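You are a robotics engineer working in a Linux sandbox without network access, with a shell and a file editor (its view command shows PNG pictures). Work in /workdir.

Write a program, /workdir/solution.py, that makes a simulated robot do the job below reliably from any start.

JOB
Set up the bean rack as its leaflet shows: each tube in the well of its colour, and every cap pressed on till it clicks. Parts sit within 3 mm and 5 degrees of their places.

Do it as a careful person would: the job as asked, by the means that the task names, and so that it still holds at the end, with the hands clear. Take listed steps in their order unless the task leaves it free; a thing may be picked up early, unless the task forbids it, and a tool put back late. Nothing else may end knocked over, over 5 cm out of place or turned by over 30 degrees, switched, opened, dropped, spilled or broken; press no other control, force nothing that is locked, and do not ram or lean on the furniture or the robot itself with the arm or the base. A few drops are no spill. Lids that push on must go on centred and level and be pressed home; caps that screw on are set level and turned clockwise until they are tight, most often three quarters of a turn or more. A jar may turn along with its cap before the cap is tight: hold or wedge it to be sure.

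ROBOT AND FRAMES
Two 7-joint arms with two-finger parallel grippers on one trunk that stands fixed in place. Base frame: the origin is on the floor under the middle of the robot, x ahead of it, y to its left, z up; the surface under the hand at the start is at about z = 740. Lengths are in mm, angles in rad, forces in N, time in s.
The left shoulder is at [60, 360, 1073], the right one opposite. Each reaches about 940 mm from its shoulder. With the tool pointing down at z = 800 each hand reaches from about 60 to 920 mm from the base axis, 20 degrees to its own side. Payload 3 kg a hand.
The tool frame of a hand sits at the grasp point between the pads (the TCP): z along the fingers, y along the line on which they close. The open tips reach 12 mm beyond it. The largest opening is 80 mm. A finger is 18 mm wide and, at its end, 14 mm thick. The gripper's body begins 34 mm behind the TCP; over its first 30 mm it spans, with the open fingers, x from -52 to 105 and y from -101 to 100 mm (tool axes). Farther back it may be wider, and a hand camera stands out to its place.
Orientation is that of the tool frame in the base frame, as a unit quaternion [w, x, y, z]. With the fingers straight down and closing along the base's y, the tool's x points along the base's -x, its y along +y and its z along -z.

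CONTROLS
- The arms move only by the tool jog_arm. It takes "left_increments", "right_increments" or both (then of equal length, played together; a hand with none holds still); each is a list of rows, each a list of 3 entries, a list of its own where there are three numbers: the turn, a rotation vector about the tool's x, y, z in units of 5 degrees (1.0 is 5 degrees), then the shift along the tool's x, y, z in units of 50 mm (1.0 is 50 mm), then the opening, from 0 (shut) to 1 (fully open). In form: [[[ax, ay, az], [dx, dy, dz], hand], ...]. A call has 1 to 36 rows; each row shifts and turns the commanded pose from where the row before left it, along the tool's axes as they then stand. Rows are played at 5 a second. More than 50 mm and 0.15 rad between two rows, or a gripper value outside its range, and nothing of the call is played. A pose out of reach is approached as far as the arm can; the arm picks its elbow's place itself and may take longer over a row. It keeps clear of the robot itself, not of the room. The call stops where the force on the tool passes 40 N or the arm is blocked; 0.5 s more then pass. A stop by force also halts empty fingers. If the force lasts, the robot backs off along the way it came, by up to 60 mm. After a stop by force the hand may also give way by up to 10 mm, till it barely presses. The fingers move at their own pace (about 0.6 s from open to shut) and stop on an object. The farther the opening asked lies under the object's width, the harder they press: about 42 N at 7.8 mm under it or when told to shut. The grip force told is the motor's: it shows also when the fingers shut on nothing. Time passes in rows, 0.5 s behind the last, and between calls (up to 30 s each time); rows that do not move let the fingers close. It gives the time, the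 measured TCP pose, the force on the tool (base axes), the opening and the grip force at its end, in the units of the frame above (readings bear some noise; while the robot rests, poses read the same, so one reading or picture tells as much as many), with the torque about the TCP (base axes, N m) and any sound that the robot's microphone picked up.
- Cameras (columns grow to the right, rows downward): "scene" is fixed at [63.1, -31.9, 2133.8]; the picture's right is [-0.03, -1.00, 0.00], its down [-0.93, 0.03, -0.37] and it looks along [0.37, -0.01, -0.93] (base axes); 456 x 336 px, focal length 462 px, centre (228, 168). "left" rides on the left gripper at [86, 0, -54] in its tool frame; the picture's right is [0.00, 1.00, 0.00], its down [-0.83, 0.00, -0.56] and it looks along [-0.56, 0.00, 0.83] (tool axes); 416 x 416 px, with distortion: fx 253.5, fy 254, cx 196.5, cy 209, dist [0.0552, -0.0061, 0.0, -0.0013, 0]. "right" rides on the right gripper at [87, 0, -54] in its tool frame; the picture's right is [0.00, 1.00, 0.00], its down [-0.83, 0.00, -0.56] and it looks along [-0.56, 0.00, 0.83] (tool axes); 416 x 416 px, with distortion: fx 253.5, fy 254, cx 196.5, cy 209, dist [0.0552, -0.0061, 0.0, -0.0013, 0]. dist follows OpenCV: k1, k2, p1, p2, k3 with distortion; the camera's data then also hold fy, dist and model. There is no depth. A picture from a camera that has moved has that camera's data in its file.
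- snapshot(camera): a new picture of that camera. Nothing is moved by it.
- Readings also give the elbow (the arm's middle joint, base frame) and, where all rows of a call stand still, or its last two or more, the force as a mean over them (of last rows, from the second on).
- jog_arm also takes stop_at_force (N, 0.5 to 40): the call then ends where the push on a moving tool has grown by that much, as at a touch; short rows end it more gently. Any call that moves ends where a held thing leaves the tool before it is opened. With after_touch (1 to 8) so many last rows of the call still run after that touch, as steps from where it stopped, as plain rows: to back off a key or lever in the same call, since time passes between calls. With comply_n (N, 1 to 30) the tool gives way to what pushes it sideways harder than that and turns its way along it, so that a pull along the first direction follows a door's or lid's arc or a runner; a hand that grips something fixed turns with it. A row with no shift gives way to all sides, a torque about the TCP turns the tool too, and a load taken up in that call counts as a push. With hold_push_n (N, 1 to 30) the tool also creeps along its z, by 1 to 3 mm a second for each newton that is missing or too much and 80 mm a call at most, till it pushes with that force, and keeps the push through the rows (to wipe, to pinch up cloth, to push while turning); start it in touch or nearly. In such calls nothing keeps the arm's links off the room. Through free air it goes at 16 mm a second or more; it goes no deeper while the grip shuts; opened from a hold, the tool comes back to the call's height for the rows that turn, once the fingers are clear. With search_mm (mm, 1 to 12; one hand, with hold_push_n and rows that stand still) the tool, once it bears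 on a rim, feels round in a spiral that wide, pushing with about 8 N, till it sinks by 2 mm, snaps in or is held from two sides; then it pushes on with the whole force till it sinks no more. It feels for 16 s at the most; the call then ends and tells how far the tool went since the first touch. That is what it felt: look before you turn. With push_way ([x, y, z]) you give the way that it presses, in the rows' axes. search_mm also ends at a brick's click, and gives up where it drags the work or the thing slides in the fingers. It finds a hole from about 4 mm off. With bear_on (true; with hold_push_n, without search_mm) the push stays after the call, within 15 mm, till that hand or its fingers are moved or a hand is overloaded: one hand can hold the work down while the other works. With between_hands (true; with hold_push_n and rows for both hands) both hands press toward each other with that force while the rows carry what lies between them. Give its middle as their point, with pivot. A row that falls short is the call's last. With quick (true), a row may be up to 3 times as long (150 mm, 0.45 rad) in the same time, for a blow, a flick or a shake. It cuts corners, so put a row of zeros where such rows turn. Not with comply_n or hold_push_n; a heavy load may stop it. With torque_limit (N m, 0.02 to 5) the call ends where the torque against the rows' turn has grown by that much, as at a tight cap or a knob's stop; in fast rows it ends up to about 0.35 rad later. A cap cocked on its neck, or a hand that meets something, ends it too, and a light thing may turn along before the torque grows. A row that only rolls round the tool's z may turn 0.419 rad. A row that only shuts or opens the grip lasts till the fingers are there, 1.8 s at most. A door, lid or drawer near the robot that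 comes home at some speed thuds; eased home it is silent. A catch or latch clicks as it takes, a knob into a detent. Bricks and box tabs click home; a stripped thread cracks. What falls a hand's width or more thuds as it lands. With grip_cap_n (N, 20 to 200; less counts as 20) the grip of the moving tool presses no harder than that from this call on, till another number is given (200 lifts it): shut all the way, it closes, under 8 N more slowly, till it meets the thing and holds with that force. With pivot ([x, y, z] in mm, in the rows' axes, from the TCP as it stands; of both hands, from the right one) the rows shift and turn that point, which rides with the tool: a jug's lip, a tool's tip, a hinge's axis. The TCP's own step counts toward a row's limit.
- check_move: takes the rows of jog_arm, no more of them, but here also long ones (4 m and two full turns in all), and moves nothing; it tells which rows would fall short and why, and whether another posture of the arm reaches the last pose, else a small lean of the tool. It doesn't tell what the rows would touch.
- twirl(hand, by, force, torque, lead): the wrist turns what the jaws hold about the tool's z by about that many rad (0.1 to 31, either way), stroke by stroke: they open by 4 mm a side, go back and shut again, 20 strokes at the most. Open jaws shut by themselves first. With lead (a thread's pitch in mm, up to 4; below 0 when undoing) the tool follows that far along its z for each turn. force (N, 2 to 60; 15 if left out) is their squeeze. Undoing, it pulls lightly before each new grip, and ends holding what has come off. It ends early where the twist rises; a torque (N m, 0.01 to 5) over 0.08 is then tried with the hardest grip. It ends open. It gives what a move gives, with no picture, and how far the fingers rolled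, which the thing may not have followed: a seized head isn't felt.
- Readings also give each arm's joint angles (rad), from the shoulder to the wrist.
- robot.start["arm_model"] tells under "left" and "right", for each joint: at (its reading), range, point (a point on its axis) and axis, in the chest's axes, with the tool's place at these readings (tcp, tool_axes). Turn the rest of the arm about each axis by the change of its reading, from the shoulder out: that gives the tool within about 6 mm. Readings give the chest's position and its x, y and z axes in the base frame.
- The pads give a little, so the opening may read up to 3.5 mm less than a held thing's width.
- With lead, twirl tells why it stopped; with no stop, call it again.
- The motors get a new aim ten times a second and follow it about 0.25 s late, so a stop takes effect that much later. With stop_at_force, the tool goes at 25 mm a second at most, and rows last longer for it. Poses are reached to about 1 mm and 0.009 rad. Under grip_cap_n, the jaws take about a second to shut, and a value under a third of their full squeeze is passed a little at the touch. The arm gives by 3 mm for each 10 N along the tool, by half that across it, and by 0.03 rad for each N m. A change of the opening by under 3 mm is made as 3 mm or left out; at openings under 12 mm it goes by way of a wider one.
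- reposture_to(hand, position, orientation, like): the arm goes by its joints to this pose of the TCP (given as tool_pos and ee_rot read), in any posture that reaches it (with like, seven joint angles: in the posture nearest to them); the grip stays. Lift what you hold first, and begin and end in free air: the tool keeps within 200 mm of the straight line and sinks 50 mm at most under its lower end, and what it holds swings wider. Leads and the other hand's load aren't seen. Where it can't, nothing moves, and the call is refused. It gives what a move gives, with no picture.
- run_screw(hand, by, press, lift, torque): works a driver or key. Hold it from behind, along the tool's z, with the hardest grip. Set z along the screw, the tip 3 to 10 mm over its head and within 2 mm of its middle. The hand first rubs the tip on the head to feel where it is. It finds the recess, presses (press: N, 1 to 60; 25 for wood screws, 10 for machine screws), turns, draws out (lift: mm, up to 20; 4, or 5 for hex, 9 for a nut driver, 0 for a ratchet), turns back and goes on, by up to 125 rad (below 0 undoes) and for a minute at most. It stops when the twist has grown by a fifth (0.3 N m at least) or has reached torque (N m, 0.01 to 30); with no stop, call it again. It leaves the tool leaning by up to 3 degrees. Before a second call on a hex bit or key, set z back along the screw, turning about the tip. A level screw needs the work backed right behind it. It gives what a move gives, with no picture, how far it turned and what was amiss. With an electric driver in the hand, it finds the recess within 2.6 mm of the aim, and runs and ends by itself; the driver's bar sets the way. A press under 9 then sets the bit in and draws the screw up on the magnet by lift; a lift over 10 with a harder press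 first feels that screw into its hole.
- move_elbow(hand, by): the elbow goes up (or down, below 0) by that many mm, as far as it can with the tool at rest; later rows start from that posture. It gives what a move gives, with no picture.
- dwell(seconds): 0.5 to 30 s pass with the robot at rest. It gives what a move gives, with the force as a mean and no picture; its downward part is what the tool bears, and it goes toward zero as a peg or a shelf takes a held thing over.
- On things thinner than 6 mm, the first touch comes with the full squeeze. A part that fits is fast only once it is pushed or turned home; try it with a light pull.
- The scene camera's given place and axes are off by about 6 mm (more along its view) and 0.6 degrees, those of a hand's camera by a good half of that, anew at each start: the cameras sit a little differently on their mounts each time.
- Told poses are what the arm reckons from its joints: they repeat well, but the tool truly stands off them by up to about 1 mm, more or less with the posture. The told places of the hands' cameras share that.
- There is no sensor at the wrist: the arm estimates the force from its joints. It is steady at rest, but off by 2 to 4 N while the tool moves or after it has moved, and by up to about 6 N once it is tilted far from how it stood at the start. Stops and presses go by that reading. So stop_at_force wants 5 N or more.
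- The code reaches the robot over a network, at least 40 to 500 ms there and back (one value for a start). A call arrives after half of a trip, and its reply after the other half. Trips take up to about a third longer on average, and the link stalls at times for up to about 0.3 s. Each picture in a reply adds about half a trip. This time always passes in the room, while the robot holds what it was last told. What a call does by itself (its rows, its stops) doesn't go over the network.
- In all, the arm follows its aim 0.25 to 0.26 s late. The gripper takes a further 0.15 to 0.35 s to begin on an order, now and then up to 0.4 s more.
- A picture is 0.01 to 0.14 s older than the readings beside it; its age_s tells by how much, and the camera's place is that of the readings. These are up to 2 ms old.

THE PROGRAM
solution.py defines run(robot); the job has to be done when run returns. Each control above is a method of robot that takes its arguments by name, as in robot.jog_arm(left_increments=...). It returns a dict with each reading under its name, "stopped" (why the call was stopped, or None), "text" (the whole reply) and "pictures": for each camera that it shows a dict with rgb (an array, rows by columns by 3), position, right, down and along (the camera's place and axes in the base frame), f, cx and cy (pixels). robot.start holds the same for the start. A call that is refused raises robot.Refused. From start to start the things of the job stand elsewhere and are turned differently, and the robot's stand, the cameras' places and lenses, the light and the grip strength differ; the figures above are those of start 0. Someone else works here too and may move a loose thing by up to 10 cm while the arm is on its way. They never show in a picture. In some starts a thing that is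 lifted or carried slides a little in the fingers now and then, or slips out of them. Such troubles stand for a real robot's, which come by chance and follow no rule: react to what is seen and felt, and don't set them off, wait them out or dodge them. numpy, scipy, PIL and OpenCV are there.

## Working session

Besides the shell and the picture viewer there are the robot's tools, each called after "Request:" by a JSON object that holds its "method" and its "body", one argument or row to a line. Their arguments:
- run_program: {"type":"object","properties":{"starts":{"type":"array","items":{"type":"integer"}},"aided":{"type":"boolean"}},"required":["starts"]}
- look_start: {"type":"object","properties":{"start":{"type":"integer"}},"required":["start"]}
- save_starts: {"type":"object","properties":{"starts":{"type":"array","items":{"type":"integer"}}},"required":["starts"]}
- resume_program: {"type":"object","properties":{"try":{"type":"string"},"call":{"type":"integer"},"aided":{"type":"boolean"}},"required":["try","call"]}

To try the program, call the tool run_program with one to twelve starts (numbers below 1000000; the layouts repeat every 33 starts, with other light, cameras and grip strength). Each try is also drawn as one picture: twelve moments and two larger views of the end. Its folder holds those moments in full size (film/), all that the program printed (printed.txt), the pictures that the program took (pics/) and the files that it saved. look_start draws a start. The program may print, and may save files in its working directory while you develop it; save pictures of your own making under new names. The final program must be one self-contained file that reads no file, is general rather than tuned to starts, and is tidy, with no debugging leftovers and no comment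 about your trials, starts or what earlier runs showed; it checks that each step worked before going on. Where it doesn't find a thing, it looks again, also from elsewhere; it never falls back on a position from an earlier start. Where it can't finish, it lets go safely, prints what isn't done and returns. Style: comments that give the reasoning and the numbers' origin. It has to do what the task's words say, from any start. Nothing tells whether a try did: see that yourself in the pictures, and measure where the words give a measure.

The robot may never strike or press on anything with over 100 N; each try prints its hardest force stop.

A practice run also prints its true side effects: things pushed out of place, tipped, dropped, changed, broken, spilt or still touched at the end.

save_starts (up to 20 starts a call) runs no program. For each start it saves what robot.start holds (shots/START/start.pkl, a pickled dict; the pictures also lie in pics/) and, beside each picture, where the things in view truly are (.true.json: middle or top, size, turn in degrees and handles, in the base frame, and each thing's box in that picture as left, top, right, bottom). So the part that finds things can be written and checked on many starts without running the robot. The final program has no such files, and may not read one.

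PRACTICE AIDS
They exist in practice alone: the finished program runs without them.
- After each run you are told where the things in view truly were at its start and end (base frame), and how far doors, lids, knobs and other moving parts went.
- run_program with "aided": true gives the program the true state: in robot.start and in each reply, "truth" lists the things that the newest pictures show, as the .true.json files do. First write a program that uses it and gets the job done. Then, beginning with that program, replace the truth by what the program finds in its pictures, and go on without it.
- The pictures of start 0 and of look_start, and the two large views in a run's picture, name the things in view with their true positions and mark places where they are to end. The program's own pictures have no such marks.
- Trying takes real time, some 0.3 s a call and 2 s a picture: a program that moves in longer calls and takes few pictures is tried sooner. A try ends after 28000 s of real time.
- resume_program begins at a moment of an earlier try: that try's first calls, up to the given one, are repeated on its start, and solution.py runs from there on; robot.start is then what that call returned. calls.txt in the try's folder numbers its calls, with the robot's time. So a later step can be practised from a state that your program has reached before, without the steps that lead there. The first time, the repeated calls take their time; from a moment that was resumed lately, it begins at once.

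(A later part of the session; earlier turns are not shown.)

```bash
cd /workdir && cat src/a_parts.py | head -80; cat src/d_find.py
```

```text
# ---------------------------------------------------------------- the things of the job
# All sizes were measured in calibrated hand-camera pictures.

TABLE = 740.0
BOARD = TABLE + 16
BOARD_HALF = (290.0, 130.0)  # the board's origin is in the middle of its upper face; its y points away from the robot
LEAFLET_HALF_WIDTH, LEAFLET_LENGTH, LEAFLET_LEAN = 210.0, 297.0, 27 * DEG  # origin in the middle of its foot
COLOURS = ("red", "yellow", "green", "blue", "purple")  # the wells' order along x, and the leaflet's order
PITCH = 50.0

# Base: origin on the wooden block, over the middle well; the labels lie towards -y.
BASE_HEIGHT = 19.0
WELL_RADIUS, WELL_DEPTH = 15.9, 7.0
BLOCK_HALF = (121.0, 23.0)
LABEL_Y, LABEL_HALF = -34.0, (21.0, 8.5)
POST_X, SHOULDER, PIN_TOP = 132.0, 32.0, 46.0

# Bar: origin in the middle of its upper face. It starts on two rests of 9 mm that are part of the board.
BAR_HALF, BAR_THICK = (143.0, 23.0), 10.0
HOLE_RADIUS, PIN_HOLE_RADIUS = 15.7, 4.6
BAR_ON_RESTS = BOARD + 9 + BAR_THICK
BAR_SEAT = pose(Z * (SHOULDER + BAR_THICK))

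# Tube: origin in its middle, z towards the foil. The beans end 9 mm above the band and 22 mm below it.
TUBE_RADIUS, TUBE_HALF, FOIL_RADIUS = 15.0, 47.5, 14.4
BAND = (-22.5, 30.5)
BAND_MIDDLE = sum(BAND) / 2
REVERSED = pose(R=turn(np.pi * X))
TUBE_REVERSED = pose(2 * BAND_MIDDLE * Z) @ REVERSED  # the same band with the foil at its other end

# Cap: origin in its middle, z towards the closed end.
CAP_RADIUS, CAP_BORE, CAP_HALF = 18.0, 15.6, 9.0
CAP_SEAT = pose(Z * (TUBE_HALF + 4 - CAP_HALF))  # once it has clicked, its top lies 4 mm over the foil

# Bands and labels as (hue in degrees, its tolerance, least saturation). Wood has hue 30 and stays under 0.6.
PAINT = {"red": (2, 14, 0.48), "yellow": (46, 13, 0.68), "green": (118, 38, 0.3),
         "blue": (222, 20, 0.44), "purple": (282, 28, 0.3)}


def well_x(colour):
    return PITCH * (COLOURS.index(colour) - 2)


def hand_boxes(gap):
    """The hand in its tool frame, as (low corner, high corner): tips and shanks of the fingers, then the rest."""
    fingers = [((-9, 0, -7), (9, 15, 12)), ((-10, 6, -17), (10, 22, -7)), ((-11, 10, -36), (11, 28, -17))]
    boxes = [np.sort((np.array(box) + Y * gap / 2) * (1, side, 1), axis=0) for box in fingers for side in (-1, 1)]
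    return boxes + [np.array(box, float) for box in (
        ((-28, -102, -105), (28, 102, -34)),    # body
        ((-53, -16, -72), (-28, 16, -35)),      # box on its back
        ((28, -7, -100), (76, 7, -68)),         # camera stalk
        ((72, -16, -90), (106, 16, -42)),       # camera
        ((-60, -60, -170), (60, 60, -105)))]    # flange



# ---------------------------------------------------------------- finding the things

CELL = 3.0
WORK_AREA = ((180, -560), (1060, 620))
GRID = np.stack(np.meshgrid(*[np.arange(low, high, CELL) for low, high in np.transpose(WORK_AREA)]), -1)
LEVEL = np.array([30, 30, 0.5, 0.2 * DEG, 0.2 * DEG, 0.3])  # slack of a thing that stands flat at a known height


def level(height):
    """The cells of the table's plan, at this height."""
    return np.dstack([GRID, np.full(GRID.shape[:2], height)])


def on_plan(image, points):
    return sample(image, (points[..., :2] - WORK_AREA[0]) / CELL)


def fuse(views, height, measure):
    """A plan of measure(view, pixels), averaged over the views; steep views count the most, and one alone less."""
    points, total, weight = level(height), 0, 0.15
    for view in views:
        pixels = view.project(points)
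        share = cv2.erode(sample(view.free, pixels), np.ones((15, 15))) * unit(view.camera[:3, 3] - points)[..., 2] ** 2
        total, weight = total + share * measure(view, pixels), weight + share
    return (total / weight).astype(np.float32)


def peaks(image, height, least, count):
    top = (image == maximum_filter(image, 9)) & (image > least)
    return level(height)[top][np.argsort(-image[top])[:count]]


def annulus_mean(image, inner, outer):
    n = int(outer / CELL)
    radius = CELL * np.hypot(*np.mgrid[-n:n + 1, -n:n + 1])
    kernel = ((radius >= inner) & (radius <= outer)).astype(np.float32)
    return cv2.filter2D(image, -1, kernel / kernel.sum())


def wood_plan(views, height):
    return fuse(views, height, lambda view, pixels: sample(view.wood, pixels))


def find_board(views):
    """The board, as the rectangle that has no wood just inside its edge and wood just outside."""
    wood = wood_plan(views, BOARD - 6)
    offsets = CELL * np.dstack(np.mgrid[-115:116, -115:116][::-1])
    best = -1.0, None
    for yaw in np.arange(-178, 0, 4) * DEG:
        beyond = (np.abs(offsets @ turn(Z * yaw)[:2, :2]) - BOARD_HALF).max(2)
        kernel = (np.sign(beyond) * (np.abs(beyond) < 24)).astype(np.float32)
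        match = cv2.filter2D(wood, -1, kernel / (kernel > 0).sum(), borderType=cv2.BORDER_CONSTANT)
        if match.max() > best[0]:
            best = match.max(), pose(level(BOARD).reshape(-1, 3)[match.argmax()], turn(Z * yaw))
    return fit(views, board_outline, best[1], LEVEL, (14, 10, 6, 4))[0] if best[0] > 0.25 else None


def find_leaflet(views, board):
    """The leaflet behind the board, as the sheet that has wood before its foot and beside its lower corners."""
    up = np.array([0, np.sin(LEAFLET_LEAN), np.cos(LEAFLET_LEAN)])
    edge = [(X * x, up, -Y) for x in np.linspace(-190, 190, 8)]
    edge += [(X * side * LEAFLET_HALF_WIDTH + up * v, -X * side, X * side) for side in (-1, 1) for v in (20, 50, 80, 110)]
    probes = np.array([[point + 7 * inward for point, inward, _ in edge], [point + 7 * out for point, _, out in edge]])

    def best_of(start, xs, ys, yaws):
        poses = np.array([start @ pose((x, y, 0), turn(Z * yaw)) for x, y, yaw in itertools.product(xs, ys, yaws)])
        points = np.einsum("nij,skj->nski", poses[:, :3, :3], probes) + poses[:, None, None, :3, 3]
        total, weight = 0, 1
        for view in views:
            wood, seen = view.read(view.wood, points)
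            total, weight = total + seen.all(1) * (wood[:, 1] - wood[:, 0]), weight + seen.all(1)
        scores = (total / weight).mean(1)
        return scores.max(), poses[scores.argmax()]

    behind = board @ pose((0, BOARD_HALF[1], TABLE - BOARD))
    _, T = best_of(behind, np.arange(-500, 501, 12), np.arange(5, 130, 10), np.array([-4, 0, 4]) * DEG)
    score, T = best_of(T, np.arange(-16, 17, 4), np.arange(-12, 13, 3), np.arange(-4, 5) * DEG)
    return T if score > 0.15 else None


def best_row(maps, height):
    """The best row of five marks a pitch apart, mark k being read in maps[k]: (score, pose of its middle)."""
    ways = np.array([heading(a) for a in np.arange(0, 360, 2) * DEG])
    best = 0.0, None
    for k, image in enumerate(maps):
        for peak in peaks(image, height, 0.1, 10):
            scores = np.mean([np.sqrt(on_plan(m, peak + ways * PITCH * (j - k)).clip(0)) for j, m in enumerate(maps)], 0)
            way = ways[scores.argmax()]
            if scores.max() > best[0]:
                best = scores.max(), pose(peak + way * PITCH * (2 - k), axes(Z, way))
    return best


def best_fit(results, least):
    T, share, _ = max(results, key=lambda result: result[1], default=(None, 0, 0))
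    return T if share > least else None


def find_base(views, outline, last_seen):
    """The base, by its row of coloured labels. The bands of tubes in it make a row too, which lies to one side."""
    slack, reaches = (20, 20, 6, 0.07, 0.07, 0.1), (12, 10, 8, 5, 3)
    rows, results = [], [] if last_seen is None else [fit(views, outline, last_seen, LEVEL, reaches[2:])]
    for support in (BOARD, TABLE):
        height = support + BASE_HEIGHT - WELL_DEPTH
        maps = [annulus_mean(fuse(views, height, lambda v, pixels: sample(v.paint[c], pixels)), 0, 9) for c in COLOURS]
        rows.append(best_row(maps, height))
    for aside, (score, row) in itertools.product((0, 14, -14, 28, -28, 42, -42, 56, -56, 70, -70), rows):
        if score > 0.3 and (aside == 0 or best_fit(results, 0.5) is None):
            results.append(fit(views, outline, row @ pose((0, aside - LABEL_Y, WELL_DEPTH)), slack, reaches))
    return best_fit(results, 0.3)


def find_bar(views, base):
    """The loose bar, by its row of holes: dark spots in wood, or on the table just their rims."""
    def holes(view, pixels):
        light = sample(view.light, pixels)
        depth = annulus_mean(light, 18, 22) - annulus_mean(light, 0, 14)
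        return np.clip(depth, 0, 0.6) * annulus_mean(sample(view.wood, pixels), 18, 22) ** 2

    results = []
    for height in (BAR_ON_RESTS, BOARD + BAR_THICK, TABLE + BAR_THICK, base[2, 3] + PIN_TOP + BAR_THICK / 2):
        local = apply(inverse(base), level(height))
        off_block = (np.abs(local[..., 0]) > 130) | (np.abs(local[..., 1]) > 25) | (local[..., 2] > SHOULDER)
        score, row = best_row([fuse(views, height, holes) * off_block] * 5, height)
        if score > 0.2:
            result = fit(views, bar_outline, row, reaches=(10, 8, 6))
            if np.linalg.norm(result[0][:3, 3] - base[:3, 3]) > 15:  # else it has settled on the base's wells
                results.append(result)
    return best_fit(results, 0.25)


def band_scores(views, colour, poses):
    """For each pose, how well the band would be of the colour and its surroundings not: 0 to 1."""
    middles, axis = np.array([T[:3, 3] for T in poses]), np.array([T[:3, 2] for T in poses])
    # (angle round the tube from the eye, radius, height)
    inside = [(a, TUBE_RADIUS, z) for a in (-0.8, 0, 0.8) for z in np.linspace(BAND[0] + 5, BAND[1] - 5, 5)]
    outside = [(a, TUBE_RADIUS + 6, z) for a in (-1.5, 1.5) for z in np.linspace(BAND[0] + 5, BAND[1] - 5, 3)]
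    outside += [(a, TUBE_RADIUS, z) for a in (-0.5, 0, 0.5) for z in (BAND[0] - 8, BAND[1] + 8)]
    angle, radius, height = np.array(inside + outside).T[..., None]
    total, weight = 0, 0.2
    for view in views:
        sight = unit(view.camera[:3, 3] - middles)
        across = np.cross(axis, sight)
        side, front = unit(across)[:, None], unit(np.cross(across, axis))[:, None]
        paint, seen = view.read(view.paint[colour], middles[:, None] + height * axis[:, None]
                                + radius * (np.cos(angle) * front + np.sin(angle) * side))
        share = seen.all(1) * (across ** 2).sum(1) * np.minimum(view.scale(middles), 1)
        score = paint[:, :len(inside)].mean(1) - 1.5 * paint[:, len(inside):].mean(1)
        total, weight = total + share * score.clip(0), weight + share
    return total / weight


def foil_end_lead(views, T):
    """Above 0 if T's z points to the foil: 15 mm beyond the band it is clear there, and dark with beans below."""
    middle, axis, total, weight = apply(T, Z * BAND_MIDDLE), T[:3, 2], 0, 0.02
    for view in views:
        side = unit(np.cross(axis, view.camera[:3, 3] - middle))
        front, levels, squareness = np.cross(side, axis), [], 1
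        for end in (1, -1):
            tip = middle + end * axis * (BAND[1] - BAND_MIDDLE + 15.5)
            slant = end * axis @ unit(view.camera[:3, 3] - tip)
            # Seen aslant, the beans reach farthest on the tube's near or far side.
            outermost = -front * np.clip(30 * slant, -11, 11)
            probes = [tip + outermost + axis * along + side * across for along in (-2, 2) for across in (-6, 0, 6)]
            levels.append(view.read(view.red, np.array(probes)))
            squareness *= 1 - slant ** 2
        if levels[0][1].all() and levels[1][1].all():
            share = (squareness * min(view.scale(middle), 1.5)) ** 2
            total, weight = total + share * (np.median(levels[0][0]) - np.median(levels[1][0])), weight + share
    return total / weight


def is_upright(T):
    return T[2, 2] > 0.7


def settle_tube(views, colour, T, reaches=(12, 8, 5, 3, 2)):
    """Fits a tube near T. A lying one gets its z towards the foil."""
    if is_upright(T):
        return fit(views, tube_outline(colour), pose(T[:3, 3]), (30, 30, 1.5, 0.5 * DEG, 0.5 * DEG, 0.01), reaches)
    T, share, count = fit(views, tube_outline(colour), T, (30, 30, 3, 0.3, 0.3, 0.5), reaches)
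    return T @ TUBE_REVERSED if foil_end_lead(views, T) < 0 else T, share, count


def find_tube(views, colour):
    """A loose tube, by its band: each patch of the colour suggests poses, and all views judge them."""
    guesses = []
    for view in views:
        mask = cv2.morphologyEx((view.paint[colour] * view.free > 0.5).astype(np.uint8), cv2.MORPH_CLOSE, np.ones((3, 3)))
        _, _, stats, centroids = cv2.connectedComponentsWithStats(mask)
        for area, pixel in zip(stats[1:, cv2.CC_STAT_AREA], centroids[1:]):
            spot = view.on_level(pixel, BOARD + 20)
            inside = (spot[:2] > WORK_AREA[0]).all() and (spot[:2] < WORK_AREA[1]).all()
            if inside and 250 < area / view.scale(spot) ** 2 < 4500:  # a band shows 30 x 53 mm, more when it stands
                for support in (TABLE, BOARD):
                    # What shows of a standing band lies 12 mm before the tube's axis on average.
                    front = view.on_level(pixel, support + TUBE_HALF + BAND_MIDDLE)
                    guesses.append(pose(front + 12 * unit((front - view.camera[:3, 3]) * (1, 1, 0)) - Z * BAND_MIDDLE))
                    middle = view.on_level(pixel, support + TUBE_RADIUS + 6) - 6 * Z
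                    guesses += [pose(middle - heading(a) * BAND_MIDDLE, axes(heading(a), Z))
                                for a in np.arange(0, 180, 15) * DEG]
    if not guesses:
        return None
    tried, results = [], []
    for k in np.argsort(-band_scores(views, colour, guesses)):
        if len(tried) < 5 and all(np.linalg.norm(guesses[k][:3, 3] - T[:3, 3]) > 12 for T in tried):
            tried.append(guesses[k])
            T, share, count = settle_tube(views, colour, guesses[k])
            results.append((T, band_scores(views, colour, [T])[0] * share, count))
    return best_fit(results, 0.15)


def hollowness(views, T):
    """Above 0 if the end of the cap that T's z points to is the open one: its rim is lighter than what lies within."""
    total, weight = 0, 0.05
    for view in views:
        facing = T[:3, 2] @ unit(view.camera[:3, 3] - T[:3, 3])
        radii = (CAP_RADIUS - 1.3, CAP_RADIUS - 2.3, CAP_BORE - 3, CAP_BORE - 6)
        light, seen = view.read(view.light, apply(T, [ring(r, np.sign(facing) * CAP_HALF)[0] for r in radii]))
        seen = seen.all(0)
        if seen.mean() > 0.6:
            contrast = np.median((light[:2].max(0) - light[2:].min(0))[seen])
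            share = (facing * min(view.scale(T[:3, 3]), 2)) ** 2
            total, weight = total + share * np.sign(facing) * (contrast - 0.08), weight + share
    return total / weight


def settle_cap(views, T):
    """Fits a cap near T, with its z towards the closed end. One that is nearly flat stands on the table or board."""
    T, share, count = fit(views, cap_outline, T, (30, 30, 8, 0.3, 0.3, 0.3), (10, 8, 5, 3, 2, 1.5))
    support = min(TABLE, BOARD, key=lambda height: abs(T[2, 3] - CAP_HALF - height))
    if abs(T[2, 2]) > np.cos(14 * DEG) and abs(T[2, 3] - CAP_HALF - support) < 4:
        T = pose((T[0, 3], T[1, 3], support + CAP_HALF))
    return T @ REVERSED if hollowness(views, T) > 0 else T, share, count


def find_caps(views, board, taken):
    """The poses of loose caps, the surest first. `taken` tells for points whether another thing is there."""
    def around(image, radius, count):
        steps = [np.round(heading(a)[:2] * radius / CELL).astype(int) for a in np.arange(count) * 2 * np.pi / count]
        return np.array([np.roll(image, step, (0, 1)) for step in steps])

    def stands_out(view, pixels):
        # A cap is lighter than the board and less brown than the table, to nearly all sides.
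        maps = [annulus_mean(sample(m, pixels), 0, 9) for m in (view.red, view.blue)]
        red, blue = (m - around(m, 33, 8) for m in maps)
        return np.clip(np.sort(np.maximum(blue, 2 * (blue - red)), 0)[1:4].mean(0), 0, 0.6)

    height = TABLE + 20  # between the tops of caps on the table and the middles of those on the board
    blobs, found = fuse(views, height, stands_out), []
    # A cap fills a disc; a stripe does not, and goes on to both sides.
    blobs = np.sort(around(blobs, 7, 8), 0)[1] - 0.7 * np.minimum(*np.split(around(blobs, 26, 24), 2)).max(0)
    blobs = annulus_mean(blobs, 0, 5)
    for spot in [spot for spot in peaks(blobs, height, 0.05, 60) if not taken(spot)][:16]:
        near = [v for v in views if v.scale(spot) > 0.45 and v.read(v.free, spot)[1]]
        local = apply(inverse(board), spot)
        beyond = np.abs(local[:2]) - BOARD_HALF
        guesses = [pose(spot + Z * (support + CAP_HALF - height)) for support, possible in
                   ((BOARD, beyond.max() < 8), (TABLE, beyond.max() > 8)) if possible]
        if abs(beyond.max()) < 30:  # it may lean on the board's edge
            outward = board[:3, beyond.argmax()] * np.sign(local[beyond.argmax()])
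            guesses.append(pose(spot, axes(Z + 0.7 * outward, outward)))
        results = [settle_cap(near, T) for T in guesses if near]
        if best_fit(results, 0.7) is None:  # or lie on its side
            results += [settle_cap(near, pose(spot + Z * (guesses[0][2, 3] + CAP_HALF - height), axes(heading(a), Z)))
                        for a in np.arange(0, 180, 45) * DEG if near]
        T, share, count = max(results, key=lambda result: result[1], default=(None, 0, 0))
        if share > 0.68 and count > 60 and T[2, 3] < BOARD + 35 and not taken(T[:3, 3]):
            found.append((share, T))
    found = [T for _, T in sorted(found, key=lambda entry: -entry[0])]
    return [T for k, T in enumerate(found) if all(distance(T, other) > 25 for other in found[:k])]
```

```bash
cd /workdir && cat src/e_room.py; cat src/f_plan.py
```

```text
# ---------------------------------------------------------------- the room and the parts in it

ROOMY = 15.0  # more clearance than this makes no difference


class Solid:
    """A box between two corners in the frame T, or the cylinder round z that fills it, to be kept `margin` off."""

    def __init__(self, T, box, is_round=False, margin=2.5):
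        low, high = np.array(box, float)
        self.T, self.half = T @ pose((low + high) / 2), (high - low) / 2
        self.is_round, self.margin = is_round, margin
        self.top = self.T[2, 3] + np.abs(self.T[2, :3]) @ self.half

    def distance(self, points):
        local = np.abs((points - self.T[:3, 3]) @ self.T[:3, :3])
        if self.is_round:
            local[..., 0], local[..., 1] = np.hypot(local[..., 0], local[..., 1]), 0
        beyond = local - self.half
        return np.linalg.norm(beyond.clip(0), axis=-1) + np.minimum(beyond.max(-1), 0) - self.margin

    def skin(self, spacing):
        ticks = [np.linspace(-half, half, int(2 * half / spacing) + 2) for half in self.half]
        points = np.stack(np.meshgrid(*ticks), -1).reshape(-1, 3)
        points = points[(np.abs(points) > self.half - 0.01).any(1)]
        if self.is_round:
            points[:, :2] /= np.maximum(np.hypot(points[:, 0], points[:, 1]) / self.half[0], 1)[:, None]
        return apply(self.T, points)


@lru_cache(maxsize=None)
def hand_skin(gap):
    """Points on the hand, each with a radius: the body's are sparser than the fingers', so they are thicker."""
    skins = [Solid(np.eye(4), box).skin(7 if k < 6 else 14) for k, box in enumerate(hand_boxes(gap))]
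    return np.vstack([np.c_[skin, np.full(len(skin), 0 if k < 6 else 3)] for k, skin in enumerate(skins)])


def clearance(skin, path, solids):
    """The least room between the solids and a skin that is carried along the path."""
    path, least = np.array(path), ROOMY
    points = skin[:, :3] @ path[:, :3, :3].transpose(0, 2, 1) + path[:, None, :3, 3]
    radii = np.broadcast_to(skin[:, 3], points.shape[:2])
    lowest, span = points[..., 2] - radii, (np.linalg.norm(skin[:, :3], axis=1) + skin[:, 3]).max()
    for solid in solids:
        near = (solid.distance(path[:, :3, 3]) < span + least)[:, None] & (lowest < solid.top + solid.margin + least)
        if near.any():
            least = min(least, (solid.distance(points[near]) - radii[near]).min())
    return least


class Part:
    """A part of the rack. T is its pose, or None while that is unknown; `grip` is its pose in the hand that holds it."""
    boxes, is_round, width, step = [], False, 0.0, 30  # step: mm a row while it is carried
    entry, hover = 0.0, 25.0  # how far over its seat it first meets the rack, and from where the seat is looked at
    least_share = 0.45  # so much of its outline shows at least when it is in the rack

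    def __init__(self, name):
        self.name, self.T, self.hand, self.grip = name, None, None, None
        self.seated, self.failures = False, 0

    def solids(self, T=None):
        return [Solid(self.T if T is None else T, box, self.is_round) for box in self.boxes]

    def skin(self, T):
        return np.vstack([solid.skin(8) for solid in self.solids(T)])

    def displacement(self, A, B):
        """How far its corners lie apart between two poses."""
        points = np.vstack([corners(box) for box in self.boxes]) * ((0.7, 0.7, 1) if self.is_round else 1)
        return np.linalg.norm(apply(A, points) - apply(B, points), axis=1).max()

    def fit(self, views, start, *how, outline=None):
        T, share, count = fit(views, outline or self.outline, start, *how)
        if self.is_round:  # a turn about its own axis does not show, so it must not drift
            T = pose(T[:3, 3], turn(swing(start[:3, 2], T[:3, 2])) @ start[:3, :3])
        return T, share, count

    def squared(self, grip):
        """The grip once the pads have centred the part and turned it parallel to themselves."""
        across = unit(grip[1, :3] * (self.is_round, 1, 0))
        grip = pose(R=turn(swing(grip[:3, :3] @ across, Y))) @ grip
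        return shifted(grip, -Y * grip[1, 3])

    def spins(self):
        """The turns about its z that leave it looking the same."""
        return [pose(R=turn(Z * a * DEG)) for a in range(0, 360, 15 if self.is_round else 180)]

    def grasps(self):
        """(cost, tool pose in its frame): the fingers close across it, at any slant about their closing line."""
        first = pose(R=axes(Z, self.T[2, :3] + 1e-3 * X)) if self.is_round else np.eye(4)  # x points uphill
        return [(cost, first @ pose(spot) @ spin @ tool_pose((0, 0, 0), 0, slant * DEG) @ pose(-Z * back))
                for cost, slant, spot, back in self.holds() for spin in (self.spins() if self.is_round else HALF_TURNS)]


HALF_TURNS = [np.eye(4), pose(R=turn(Z * np.pi))]
SLANTS = (0, -12, 12, -24, 24)


class Base(Part):
    boxes = [((-143, -46, -BASE_HEIGHT), (143, 30, -WELL_DEPTH)), ((-121, -23, -WELL_DEPTH), (121, 23, 0))]
    boxes += [((x - 9, -9, -WELL_DEPTH), (x + 9, 9, PIN_TOP)) for x in (-POST_X, POST_X)]
    width, step = 2 * BLOCK_HALF[1], 18  # it weighs 16 N, and the fingers get only 6 mm of the block
    outline = staticmethod(base_outline)

    def holds(self):
        """(cost, slant, spot, how far the TCP stays back). The tips stop 3 mm over the plate, and then feel for it."""
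        return [((slant / 12) ** 2, slant, Z * (3 - WELL_DEPTH), 12 + 9 * np.tan(abs(slant) * DEG))
                for slant in (0, -6, 6, -12, 12, -18, 18, -25, 25)]


class Bar(Part):
    boxes = [((-143, -23, -BAR_THICK), (143, 23, 0))]
    width, entry, hover = 2 * BAR_HALF[1], PIN_TOP - SHOULDER, 55.0
    outline = seated_outline = staticmethod(bar_outline)

    def holds(self):
        return [((x / 70) ** 2 + (slant / 15) ** 2 + (back + 3) / 4, slant, X * x, back)
                for x in range(-125, 126, 25) for slant in SLANTS for back in (-3, 1, 4.5)]


class Tube(Part):
    boxes, is_round = [((-TUBE_RADIUS, -TUBE_RADIUS, -TUBE_HALF), (TUBE_RADIUS, TUBE_RADIUS, TUBE_HALF))], True
    width, entry, hover = 2 * TUBE_RADIUS, BAR_SEAT[2, 3] + WELL_DEPTH, 75.0

    def __init__(self, colour):
        super().__init__(colour + " tube")
        self.colour, self.outline = colour, tube_outline(colour, foil=True)
        self.seated_outline = tube_outline(colour, foil=True, in_rack=True)

    def holds(self):
        """From the foil end, or from the side. There the camera had best be away from the end that is handed over."""
        return [((slant / 15) ** 2, slant, Z * (TUBE_HALF - 15), 0) for slant in SLANTS] + [
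            (cost + back / 4 + (side > 0), side * 90 + slant, Z * z, back)
            for cost, z in ((0, 0), (0.5, -14), (1.5, -28), (6, 14), (7, 28))
            for side in (-1, 1) for slant in SLANTS for back in (0, 2, 5)]


class Cap(Part):
    boxes, is_round = [((-CAP_RADIUS, -CAP_RADIUS, -CAP_HALF), (CAP_RADIUS, CAP_RADIUS, CAP_HALF))], True
    width, entry, hover = 2 * CAP_RADIUS, 2 * CAP_HALF - 4, 62.0
    outline = seated_outline = staticmethod(cap_outline)
    least_share = 0.6  # a bare tube's end matches up to half of it

    def __init__(self, tube):
        super().__init__(f"cap for the {tube.name}")
        self.tube, self.clicked = tube, False

    def holds(self):
        """With the TCP 5.5 mm short of its middle, the tips stay 2.5 mm over what it stands on."""
        return [((((slant + 90) % 180 - 90) / 15) ** 2 + (back - 5.5) / 3, slant, 0 * Z, back)
                for slant in range(-180, 180, 12) for back in (5.5, 7.5, 10)]


class Room:
    """What the hands have to keep clear of."""

    def __init__(self):
        self.base, self.bar, self.tubes = Base("base"), Bar("guide bar"), [Tube(colour) for colour in COLOURS]
        self.caps = [Cap(tube) for tube in self.tubes]
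        self.parts = [self.base, self.bar] + self.tubes + self.caps
        self.board = self.leaflet = self.wood = None

    def held_by(self, hand):
        return next((p for p in self.parts if p.hand == hand), None)

    def standing(self):
        return [p for p in self.parts if p.T is not None and not p.hand]

    def solids(self, without=()):
        solids = [Solid(np.eye(4), ((0, -2000, 0), (2000, 2000, TABLE)), margin=1)]
        if self.board is not None:
            x, y = BOARD_HALF
            boxes = [((-x, -y, TABLE - BOARD), (x, y, 0))] + [((r - 5, -105, 0), (r + 5, -45, 9)) for r in (-75, 75)]
            solids += [Solid(self.board, box, margin=1) for box in boxes]  # the board, and the bar's rests on it
            solids.append(Solid(self.board, ((-2000, 340, -20), (2000, 900, 2000))))  # the wall
        if self.leaflet is not None:
            sheet = (-LEAFLET_HALF_WIDTH, 0, 0), (LEAFLET_HALF_WIDTH, 150, LEAFLET_LENGTH)
            solids.append(Solid(self.leaflet @ pose(R=turn(-X * LEAFLET_LEAN)), sheet, margin=10))
        return solids + [solid for p in self.standing() if p not in without for solid in p.solids()]

    def clutter(self, points):
        """How much of the table under these points is covered, by whatever thing: 0 to 1."""
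        on_board = (np.abs(apply(inverse(self.board), points)[:, :2]) < np.add(BOARD_HALF, 8)).all(1)
        return np.mean(~on_board * ramp(on_plan(self.wood, points), 0.6, 0.2))

    def under(self, part):
        """What has to be in place before this part."""
        return part.tube if part in self.caps else self.bar if part in self.tubes else self.base

    def seat_of(self, part):
        if part is self.bar:
            return self.base.T @ BAR_SEAT
        if part in self.tubes:
            return self.base.T @ pose((well_x(part.colour), 0, TUBE_HALF - WELL_DEPTH))
        return part.tube.T @ CAP_SEAT


# ---------------------------------------------------------------- planning

HOVER = 90.0     # from this far back, the point between the pads' way lies in the middle of the picture
TRAVEL = 10.0    # clearance on the way: the arm cuts corners a little
SPARES = (12, 7)  # how much wider than a part the fingers open, if there is room and if there is not
WRIST = np.array([[0, 0, 0, 75.0]])  # a ball round each wrist joint
PARK = {hand: tool_pose((400, 430 * SIDE[hand], 1080), -25 * DEG * SIDE[hand]) for hand in HANDS}
MEETING = np.array([480.0, 0, 980])  # where a part changes hands

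State = namedtuple("State", "tool joints")
Move = namedtuple("Move", "cost hand tool opening route end")  # the route leads to a pose short of `tool`


def awkwardness(hand, tool):
    """A cheap guess of how badly the pose suits the arm. Its last joint is midway with the camera 45 degrees outward."""
    lean, yaw = lean_and_yaw(tool)
    natural = np.arctan2(tool[1, 3] - 360 * SIDE[hand], tool[0, 3] - 60) - 45 * DEG * SIDE[hand]
    return (wrapped(yaw - natural) / (130 * DEG)) ** 2 + max(0, -SIDE[hand] * tool[1, 3] / 100)


def crowding(room):
    return 2 * ramp(room, 8, 0) ** 2


def cheapest(options, work_out, enough=4):
    """The best result of work_out(*option) over options that begin with a lower bound of its cost."""
    results = []
    for option in sorted(options, key=lambda option: option[0]):
        if len(results) == enough or any(result.cost <= option[0] for result in results):
            break
        results += filter(None, [work_out(*option)])
    return min(results, key=lambda result: result.cost, default=None)


def second_holds(part, grip):
    """(cost, pose in the holding tool's frame) of the ways in which the other hand can take a part from its upper end."""
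    holder = [Solid(np.eye(4), box) for box in hand_boxes(part.width)]
    for cost, grasp in part.grasps():
        if grasp[2, 2] < -np.cos(13 * DEG):
            hold = grip @ grasp
            room = clearance(hand_skin(part.width + SPARES[0]), segment(hold @ pose(-Z * HOVER), hold, 30), holder)
            if room > 1:
                yield cost + crowding(room), hold


class Planner:
    """Chooses grasps and ways that keep clear of the room and within the arms' reach. The idle arm is parked."""

    def __init__(self, arms, room):
        self.arms, self.room = arms, room

    def state(self, hand):
        return State(self.arms.aim[hand], self.arms.joints(hand))

    def follow(self, hand, state, path, solids):
        """The state at the path's end, if the arm can follow it with its wrist clear."""
        chain = self.arms.chain[hand]
        track = chain.follow(state.joints, path)
        if track is None:
            return None
        wrist = [pose(point) for q in track[::-3] for point in chain.forward(q)[1][5:]]
        return State(path[-1], track[-1]) if clearance(WRIST, wrist, solids) > 0 else None

    def strain(self, hand, state):
        """A cost for joints near their ends and for a nearly straight elbow."""
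        low, high = self.arms.chain[hand].range.T
        return (ramp(np.minimum(state.joints - low, high - state.joints), 0.4, 0.1).sum()
                + 2 * ramp(state.joints[3], 1.0, 0.65))

    def route(self, hand, state, goal, opening, solids, load=None, grip=None):
        """The lowest clear way: straight, or up, across and down. Returns its rows and the state at its end."""
        skin, step, start = hand_skin(opening), 40, state.tool
        if load:
            points = load.skin(grip)
            skin, step = np.vstack([skin, np.c_[points, np.zeros(len(points))]]), load.step
        if clearance(skin, [goal], solids) < 0:
            return None, None
        top = max(start[2, 3], goal[2, 3])
        levels = [[shifted(T, Z * (top + rise - T[2, 3])) for T in (start, goal)] for rise in range(0, 260, 20)]
        for long_way in (False, True):
            if self.arms.chain[hand].follow(state.joints, segment(start, goal, 80, long_way)) is None:
                continue
            for a, b in [(start, goal)] + levels:
                if (clearance(skin, [a, b], solids) >= TRAVEL
                        and clearance(skin, segment(a, b, 20, long_way), solids) >= TRAVEL):
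                    # A row at rest in each corner lets the arm catch up.
                    path = (segment(start, a, step) + [a] + segment(a, b, step, long_way) + [b] + segment(b, goal, step))
                    end = self.follow(hand, state, path, solids)
                    if end and clearance(skin, segment(b, goal, 15), solids) >= 0:
                        return path, end
                    break
        return None, None

    def reach(self, cost, hand, state, tool, hover, part, solids, grip=None):
        """The move that brings the fingers to `tool`, in a straight line from `hover`; with a grip, carrying the part."""
        for spare in SPARES:
            opening = part.width + spare
            if clearance(hand_skin(opening), [tool], solids) < 0:
                continue
            room = clearance(hand_skin(opening), segment(hover, tool, 12), solids)
            if room < 0:
                continue
            route, end = self.route(hand, state, hover, opening, solids, part if grip is not None else None, grip)
            end = end and self.follow(hand, end, segment(hover, tool, 45), solids)
            if end is None:
                return None
            # The table, the board and the part itself are bound to be near, and are known well.
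            others = [s for s in solids[2:] if s.distance(tool[:3, 3]) > 8]
            cost += (spare != SPARES[0]) + crowding(clearance(hand_skin(opening), segment(hover, tool, 30), others))
            return Move(cost + self.strain(hand, end) + len(route) / 60, hand, tool, opening, route, end)
        return None

    def put(self, part, places, hand, state, grip, most_lean=28):
        """How to bring a held part to one of the places, each a (cost, pose)."""
        solids, options = self.room.solids(without=[part]), []
        for cost, place in places:
            tool = place @ inverse(grip)
            if lean_of(tool) < most_lean * DEG:
                options.append((cost + (lean_of(tool) / (25 * DEG)) ** 2 + awkwardness(hand, tool), tool))
        return cheapest(options, lambda cost, tool: self.reach(
            cost, hand, state, tool, shifted(tool, Z * part.hover), part, solids, grip), enough=3)

    def grasp_options(self, part):
        tools = [(cost, part.T @ grasp) for cost, grasp in part.grasps()]
        return [(cost + (lean_of(tool) / (25 * DEG)) ** 2, tool) for cost, tool in tools if lean_of(tool) < 42 * DEG]

    def pick(self, part, places, without=()):
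        """How to take a part, if possible so that the same hand can bring it to one of the places."""
        solids, options = self.room.solids(without), []
        for (cost, tool), hand in itertools.product(self.grasp_options(part), HANDS):
            # Whether the part can be put straight in its place shows in its slant; else it has to change hands.
            askew = tool[:3, 2] @ part.T[:3, 2] > -np.cos(28 * DEG)
            if SIDE[hand] * tool[1, 3] > -200:  # beyond this the parked arm is in the way
                options.append((cost + 6 * askew + awkwardness(hand, tool), hand, tool, askew))

        def work_out(cost, hand, tool, askew):
            move = self.reach(cost, hand, self.state(hand), tool, tool @ pose(-Z * HOVER), part, solids)
            if move is None:
                return None
            skin = apply(tool, hand_skin(move.opening)[:, :3])
            extra = 5 * self.room.clutter(skin[np.argsort(skin[:, 2])[:200]])
            grip = inverse(tool) @ part.T
            if places and (askew or not self.put(part, places, hand, move.end, grip)):
                # If it cannot be handed over either, it can at least be left at a better place.
                extra += 6 * (not askew) + 15 * (not part.is_round or next(second_holds(part, grip), None) is None)
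            return move._replace(cost=move.cost + extra)

        return cheapest(options, work_out, enough=12)

    def handover(self, part, places):
        """The giver's route to the meeting, and the taker's move to hold the part from its upper end."""
        giver, taker, solids = part.hand, OTHER[part.hand], self.room.solids()
        giver_boxes, holds = hand_boxes(part.width), list(second_holds(part, part.grip))
        offers = [tool_pose(MEETING, -SIDE[giver] * (90 + swivel) * DEG, -lean * DEG) @ pose(R=turn(Z * roll * DEG))
                  for swivel in (0, -20, 20) for lean in range(15, 106, 15) for roll in range(0, 360, 30)]
        options = []
        for (k, offer), (cost, hold) in itertools.product(enumerate(offers), holds):
            tool = offer @ hold
            if SIDE[taker] * tool[1, 2] < 0 and tool[2, 2] < 0.3:  # the taker comes from its own side
                options.append((cost + sum((lean_of(T) / (60 * DEG)) ** 2 + 2 * T[0, 2] ** 2 - T[0, 2] + awkwardness(h, T)
                                           for h, T in ((giver, offer), (taker, tool))), k, tool))

        @lru_cache(maxsize=None)
        def offering(k):
            route, end = self.route(giver, self.state(giver), offers[k], part.width + SPARES[0], solids, part, part.grip)
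            back = end and self.follow(giver, end, segment(offers[k], offers[k] @ pose(-Z * HOVER), 45), solids)
            return (route, self.strain(giver, end)) if back else (None, 0)

        def work_out(cost, k, tool):
            route, strain = offering(k)
            around = solids + [Solid(offers[k], box) for box in giver_boxes] + part.solids(offers[k] @ part.grip)
            move = route and self.reach(cost + strain, taker, self.state(taker), tool, tool @ pose(-Z * HOVER), part, around)
            if move and self.put(part, places, taker, move.end, inverse(tool) @ offers[k] @ part.grip):
                return move._replace(route=(route, move.route))
            return None

        return cheapest(sorted(options, key=lambda option: option[0])[:300], work_out, enough=3)

    def sites(self):
        """Places for the base on the table before the board, where both hands reach all wells with ease.

        The finished rack must leave room to take the other parts. The table's edge is 400 mm before the board's middle.
        """
        room = self.room
        solids, needs = room.solids(without=[room.base]), []
        for part in room.standing():
            if part is not room.base and apply(inverse(room.board), part.T[:3, 3])[1] < -80:
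                skin, options = hand_skin(part.width + SPARES[0]), sorted(self.grasp_options(part), key=lambda o: o[0])
                clear = (tool for _, tool in options if clearance(skin, [tool], solids) >= 0)
                needs.append([apply(tool, skin[::3, :3]) for tool in itertools.islice(clear, 24 if abs(part.T[2, 2]) > 0.7 else 4)])
        sites = []
        for x, y in itertools.product(range(-250, 251, 25), (-335, -320, -305, -290)):
            T = room.board @ pose((x, y, TABLE + BASE_HEIGHT - BOARD))
            rack = Solid(T, ((-143, -46, -BASE_HEIGHT), (143, 46, 90)))
            upper = Solid(T, ((-143, -23, -BASE_HEIGHT), (143, 23, 90)))
            if abs(T[1, 3]) < 170 and clearance(np.c_[rack.skin(12), np.zeros(len(rack.skin(12)))], [np.eye(4)], solids[1:]) > 5:
                cost = (T[1, 3] / 100) ** 2 + ((y + 305) / 40) ** 2 + 20 * room.clutter(rack.skin(20))
                cost += sum(6 * ramp(upper.distance(np.array(skins)).min(1).max(), 25, 0) ** 2 for skins in needs if skins)
                sites.append((cost, T))
        sites.sort(key=lambda site: site[0])
        return [(cost, T @ spin) for cost, T in sites[:4] for spin in HALF_TURNS]

    def spare_places(self, part, R):
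        """Free places on the table where a part can be left, standing or lying as near to the rotation R as it can."""
        up = np.sign(R[2, 2]) * Z
        if isinstance(part, Tube) and R[2, 2] < 0.7:
            up = unit(R[:, 2] * (1, 1, 0) + 1e-6 * X)
        R = turn(swing(R[:, 2], up)) @ R
        skin = part.skin(pose(R=R))
        skin, solids, places = np.c_[skin, np.full(len(skin), 25)], self.room.solids(without=[part])[1:], []
        for x, y, yaw in itertools.product(range(-400, 401, 50), range(-320, -180, 45), (0, 90, 180, 270)):
            T = self.room.board @ pose((x, y, TABLE - BOARD - skin[:, 2].min()))
            T[:3, :3] = turn(Z * yaw * DEG) @ R
            if clearance(skin, [T], solids) > 0:
                near_rack = ramp(min(s.distance(T[:3, 3]) for s in self.room.base.solids()), 170, 60)
                places.append((4 * near_rack + 20 * self.room.clutter(apply(T, skin[:, :3])) + distance(T, part.T) / 300, T))
        return places
```

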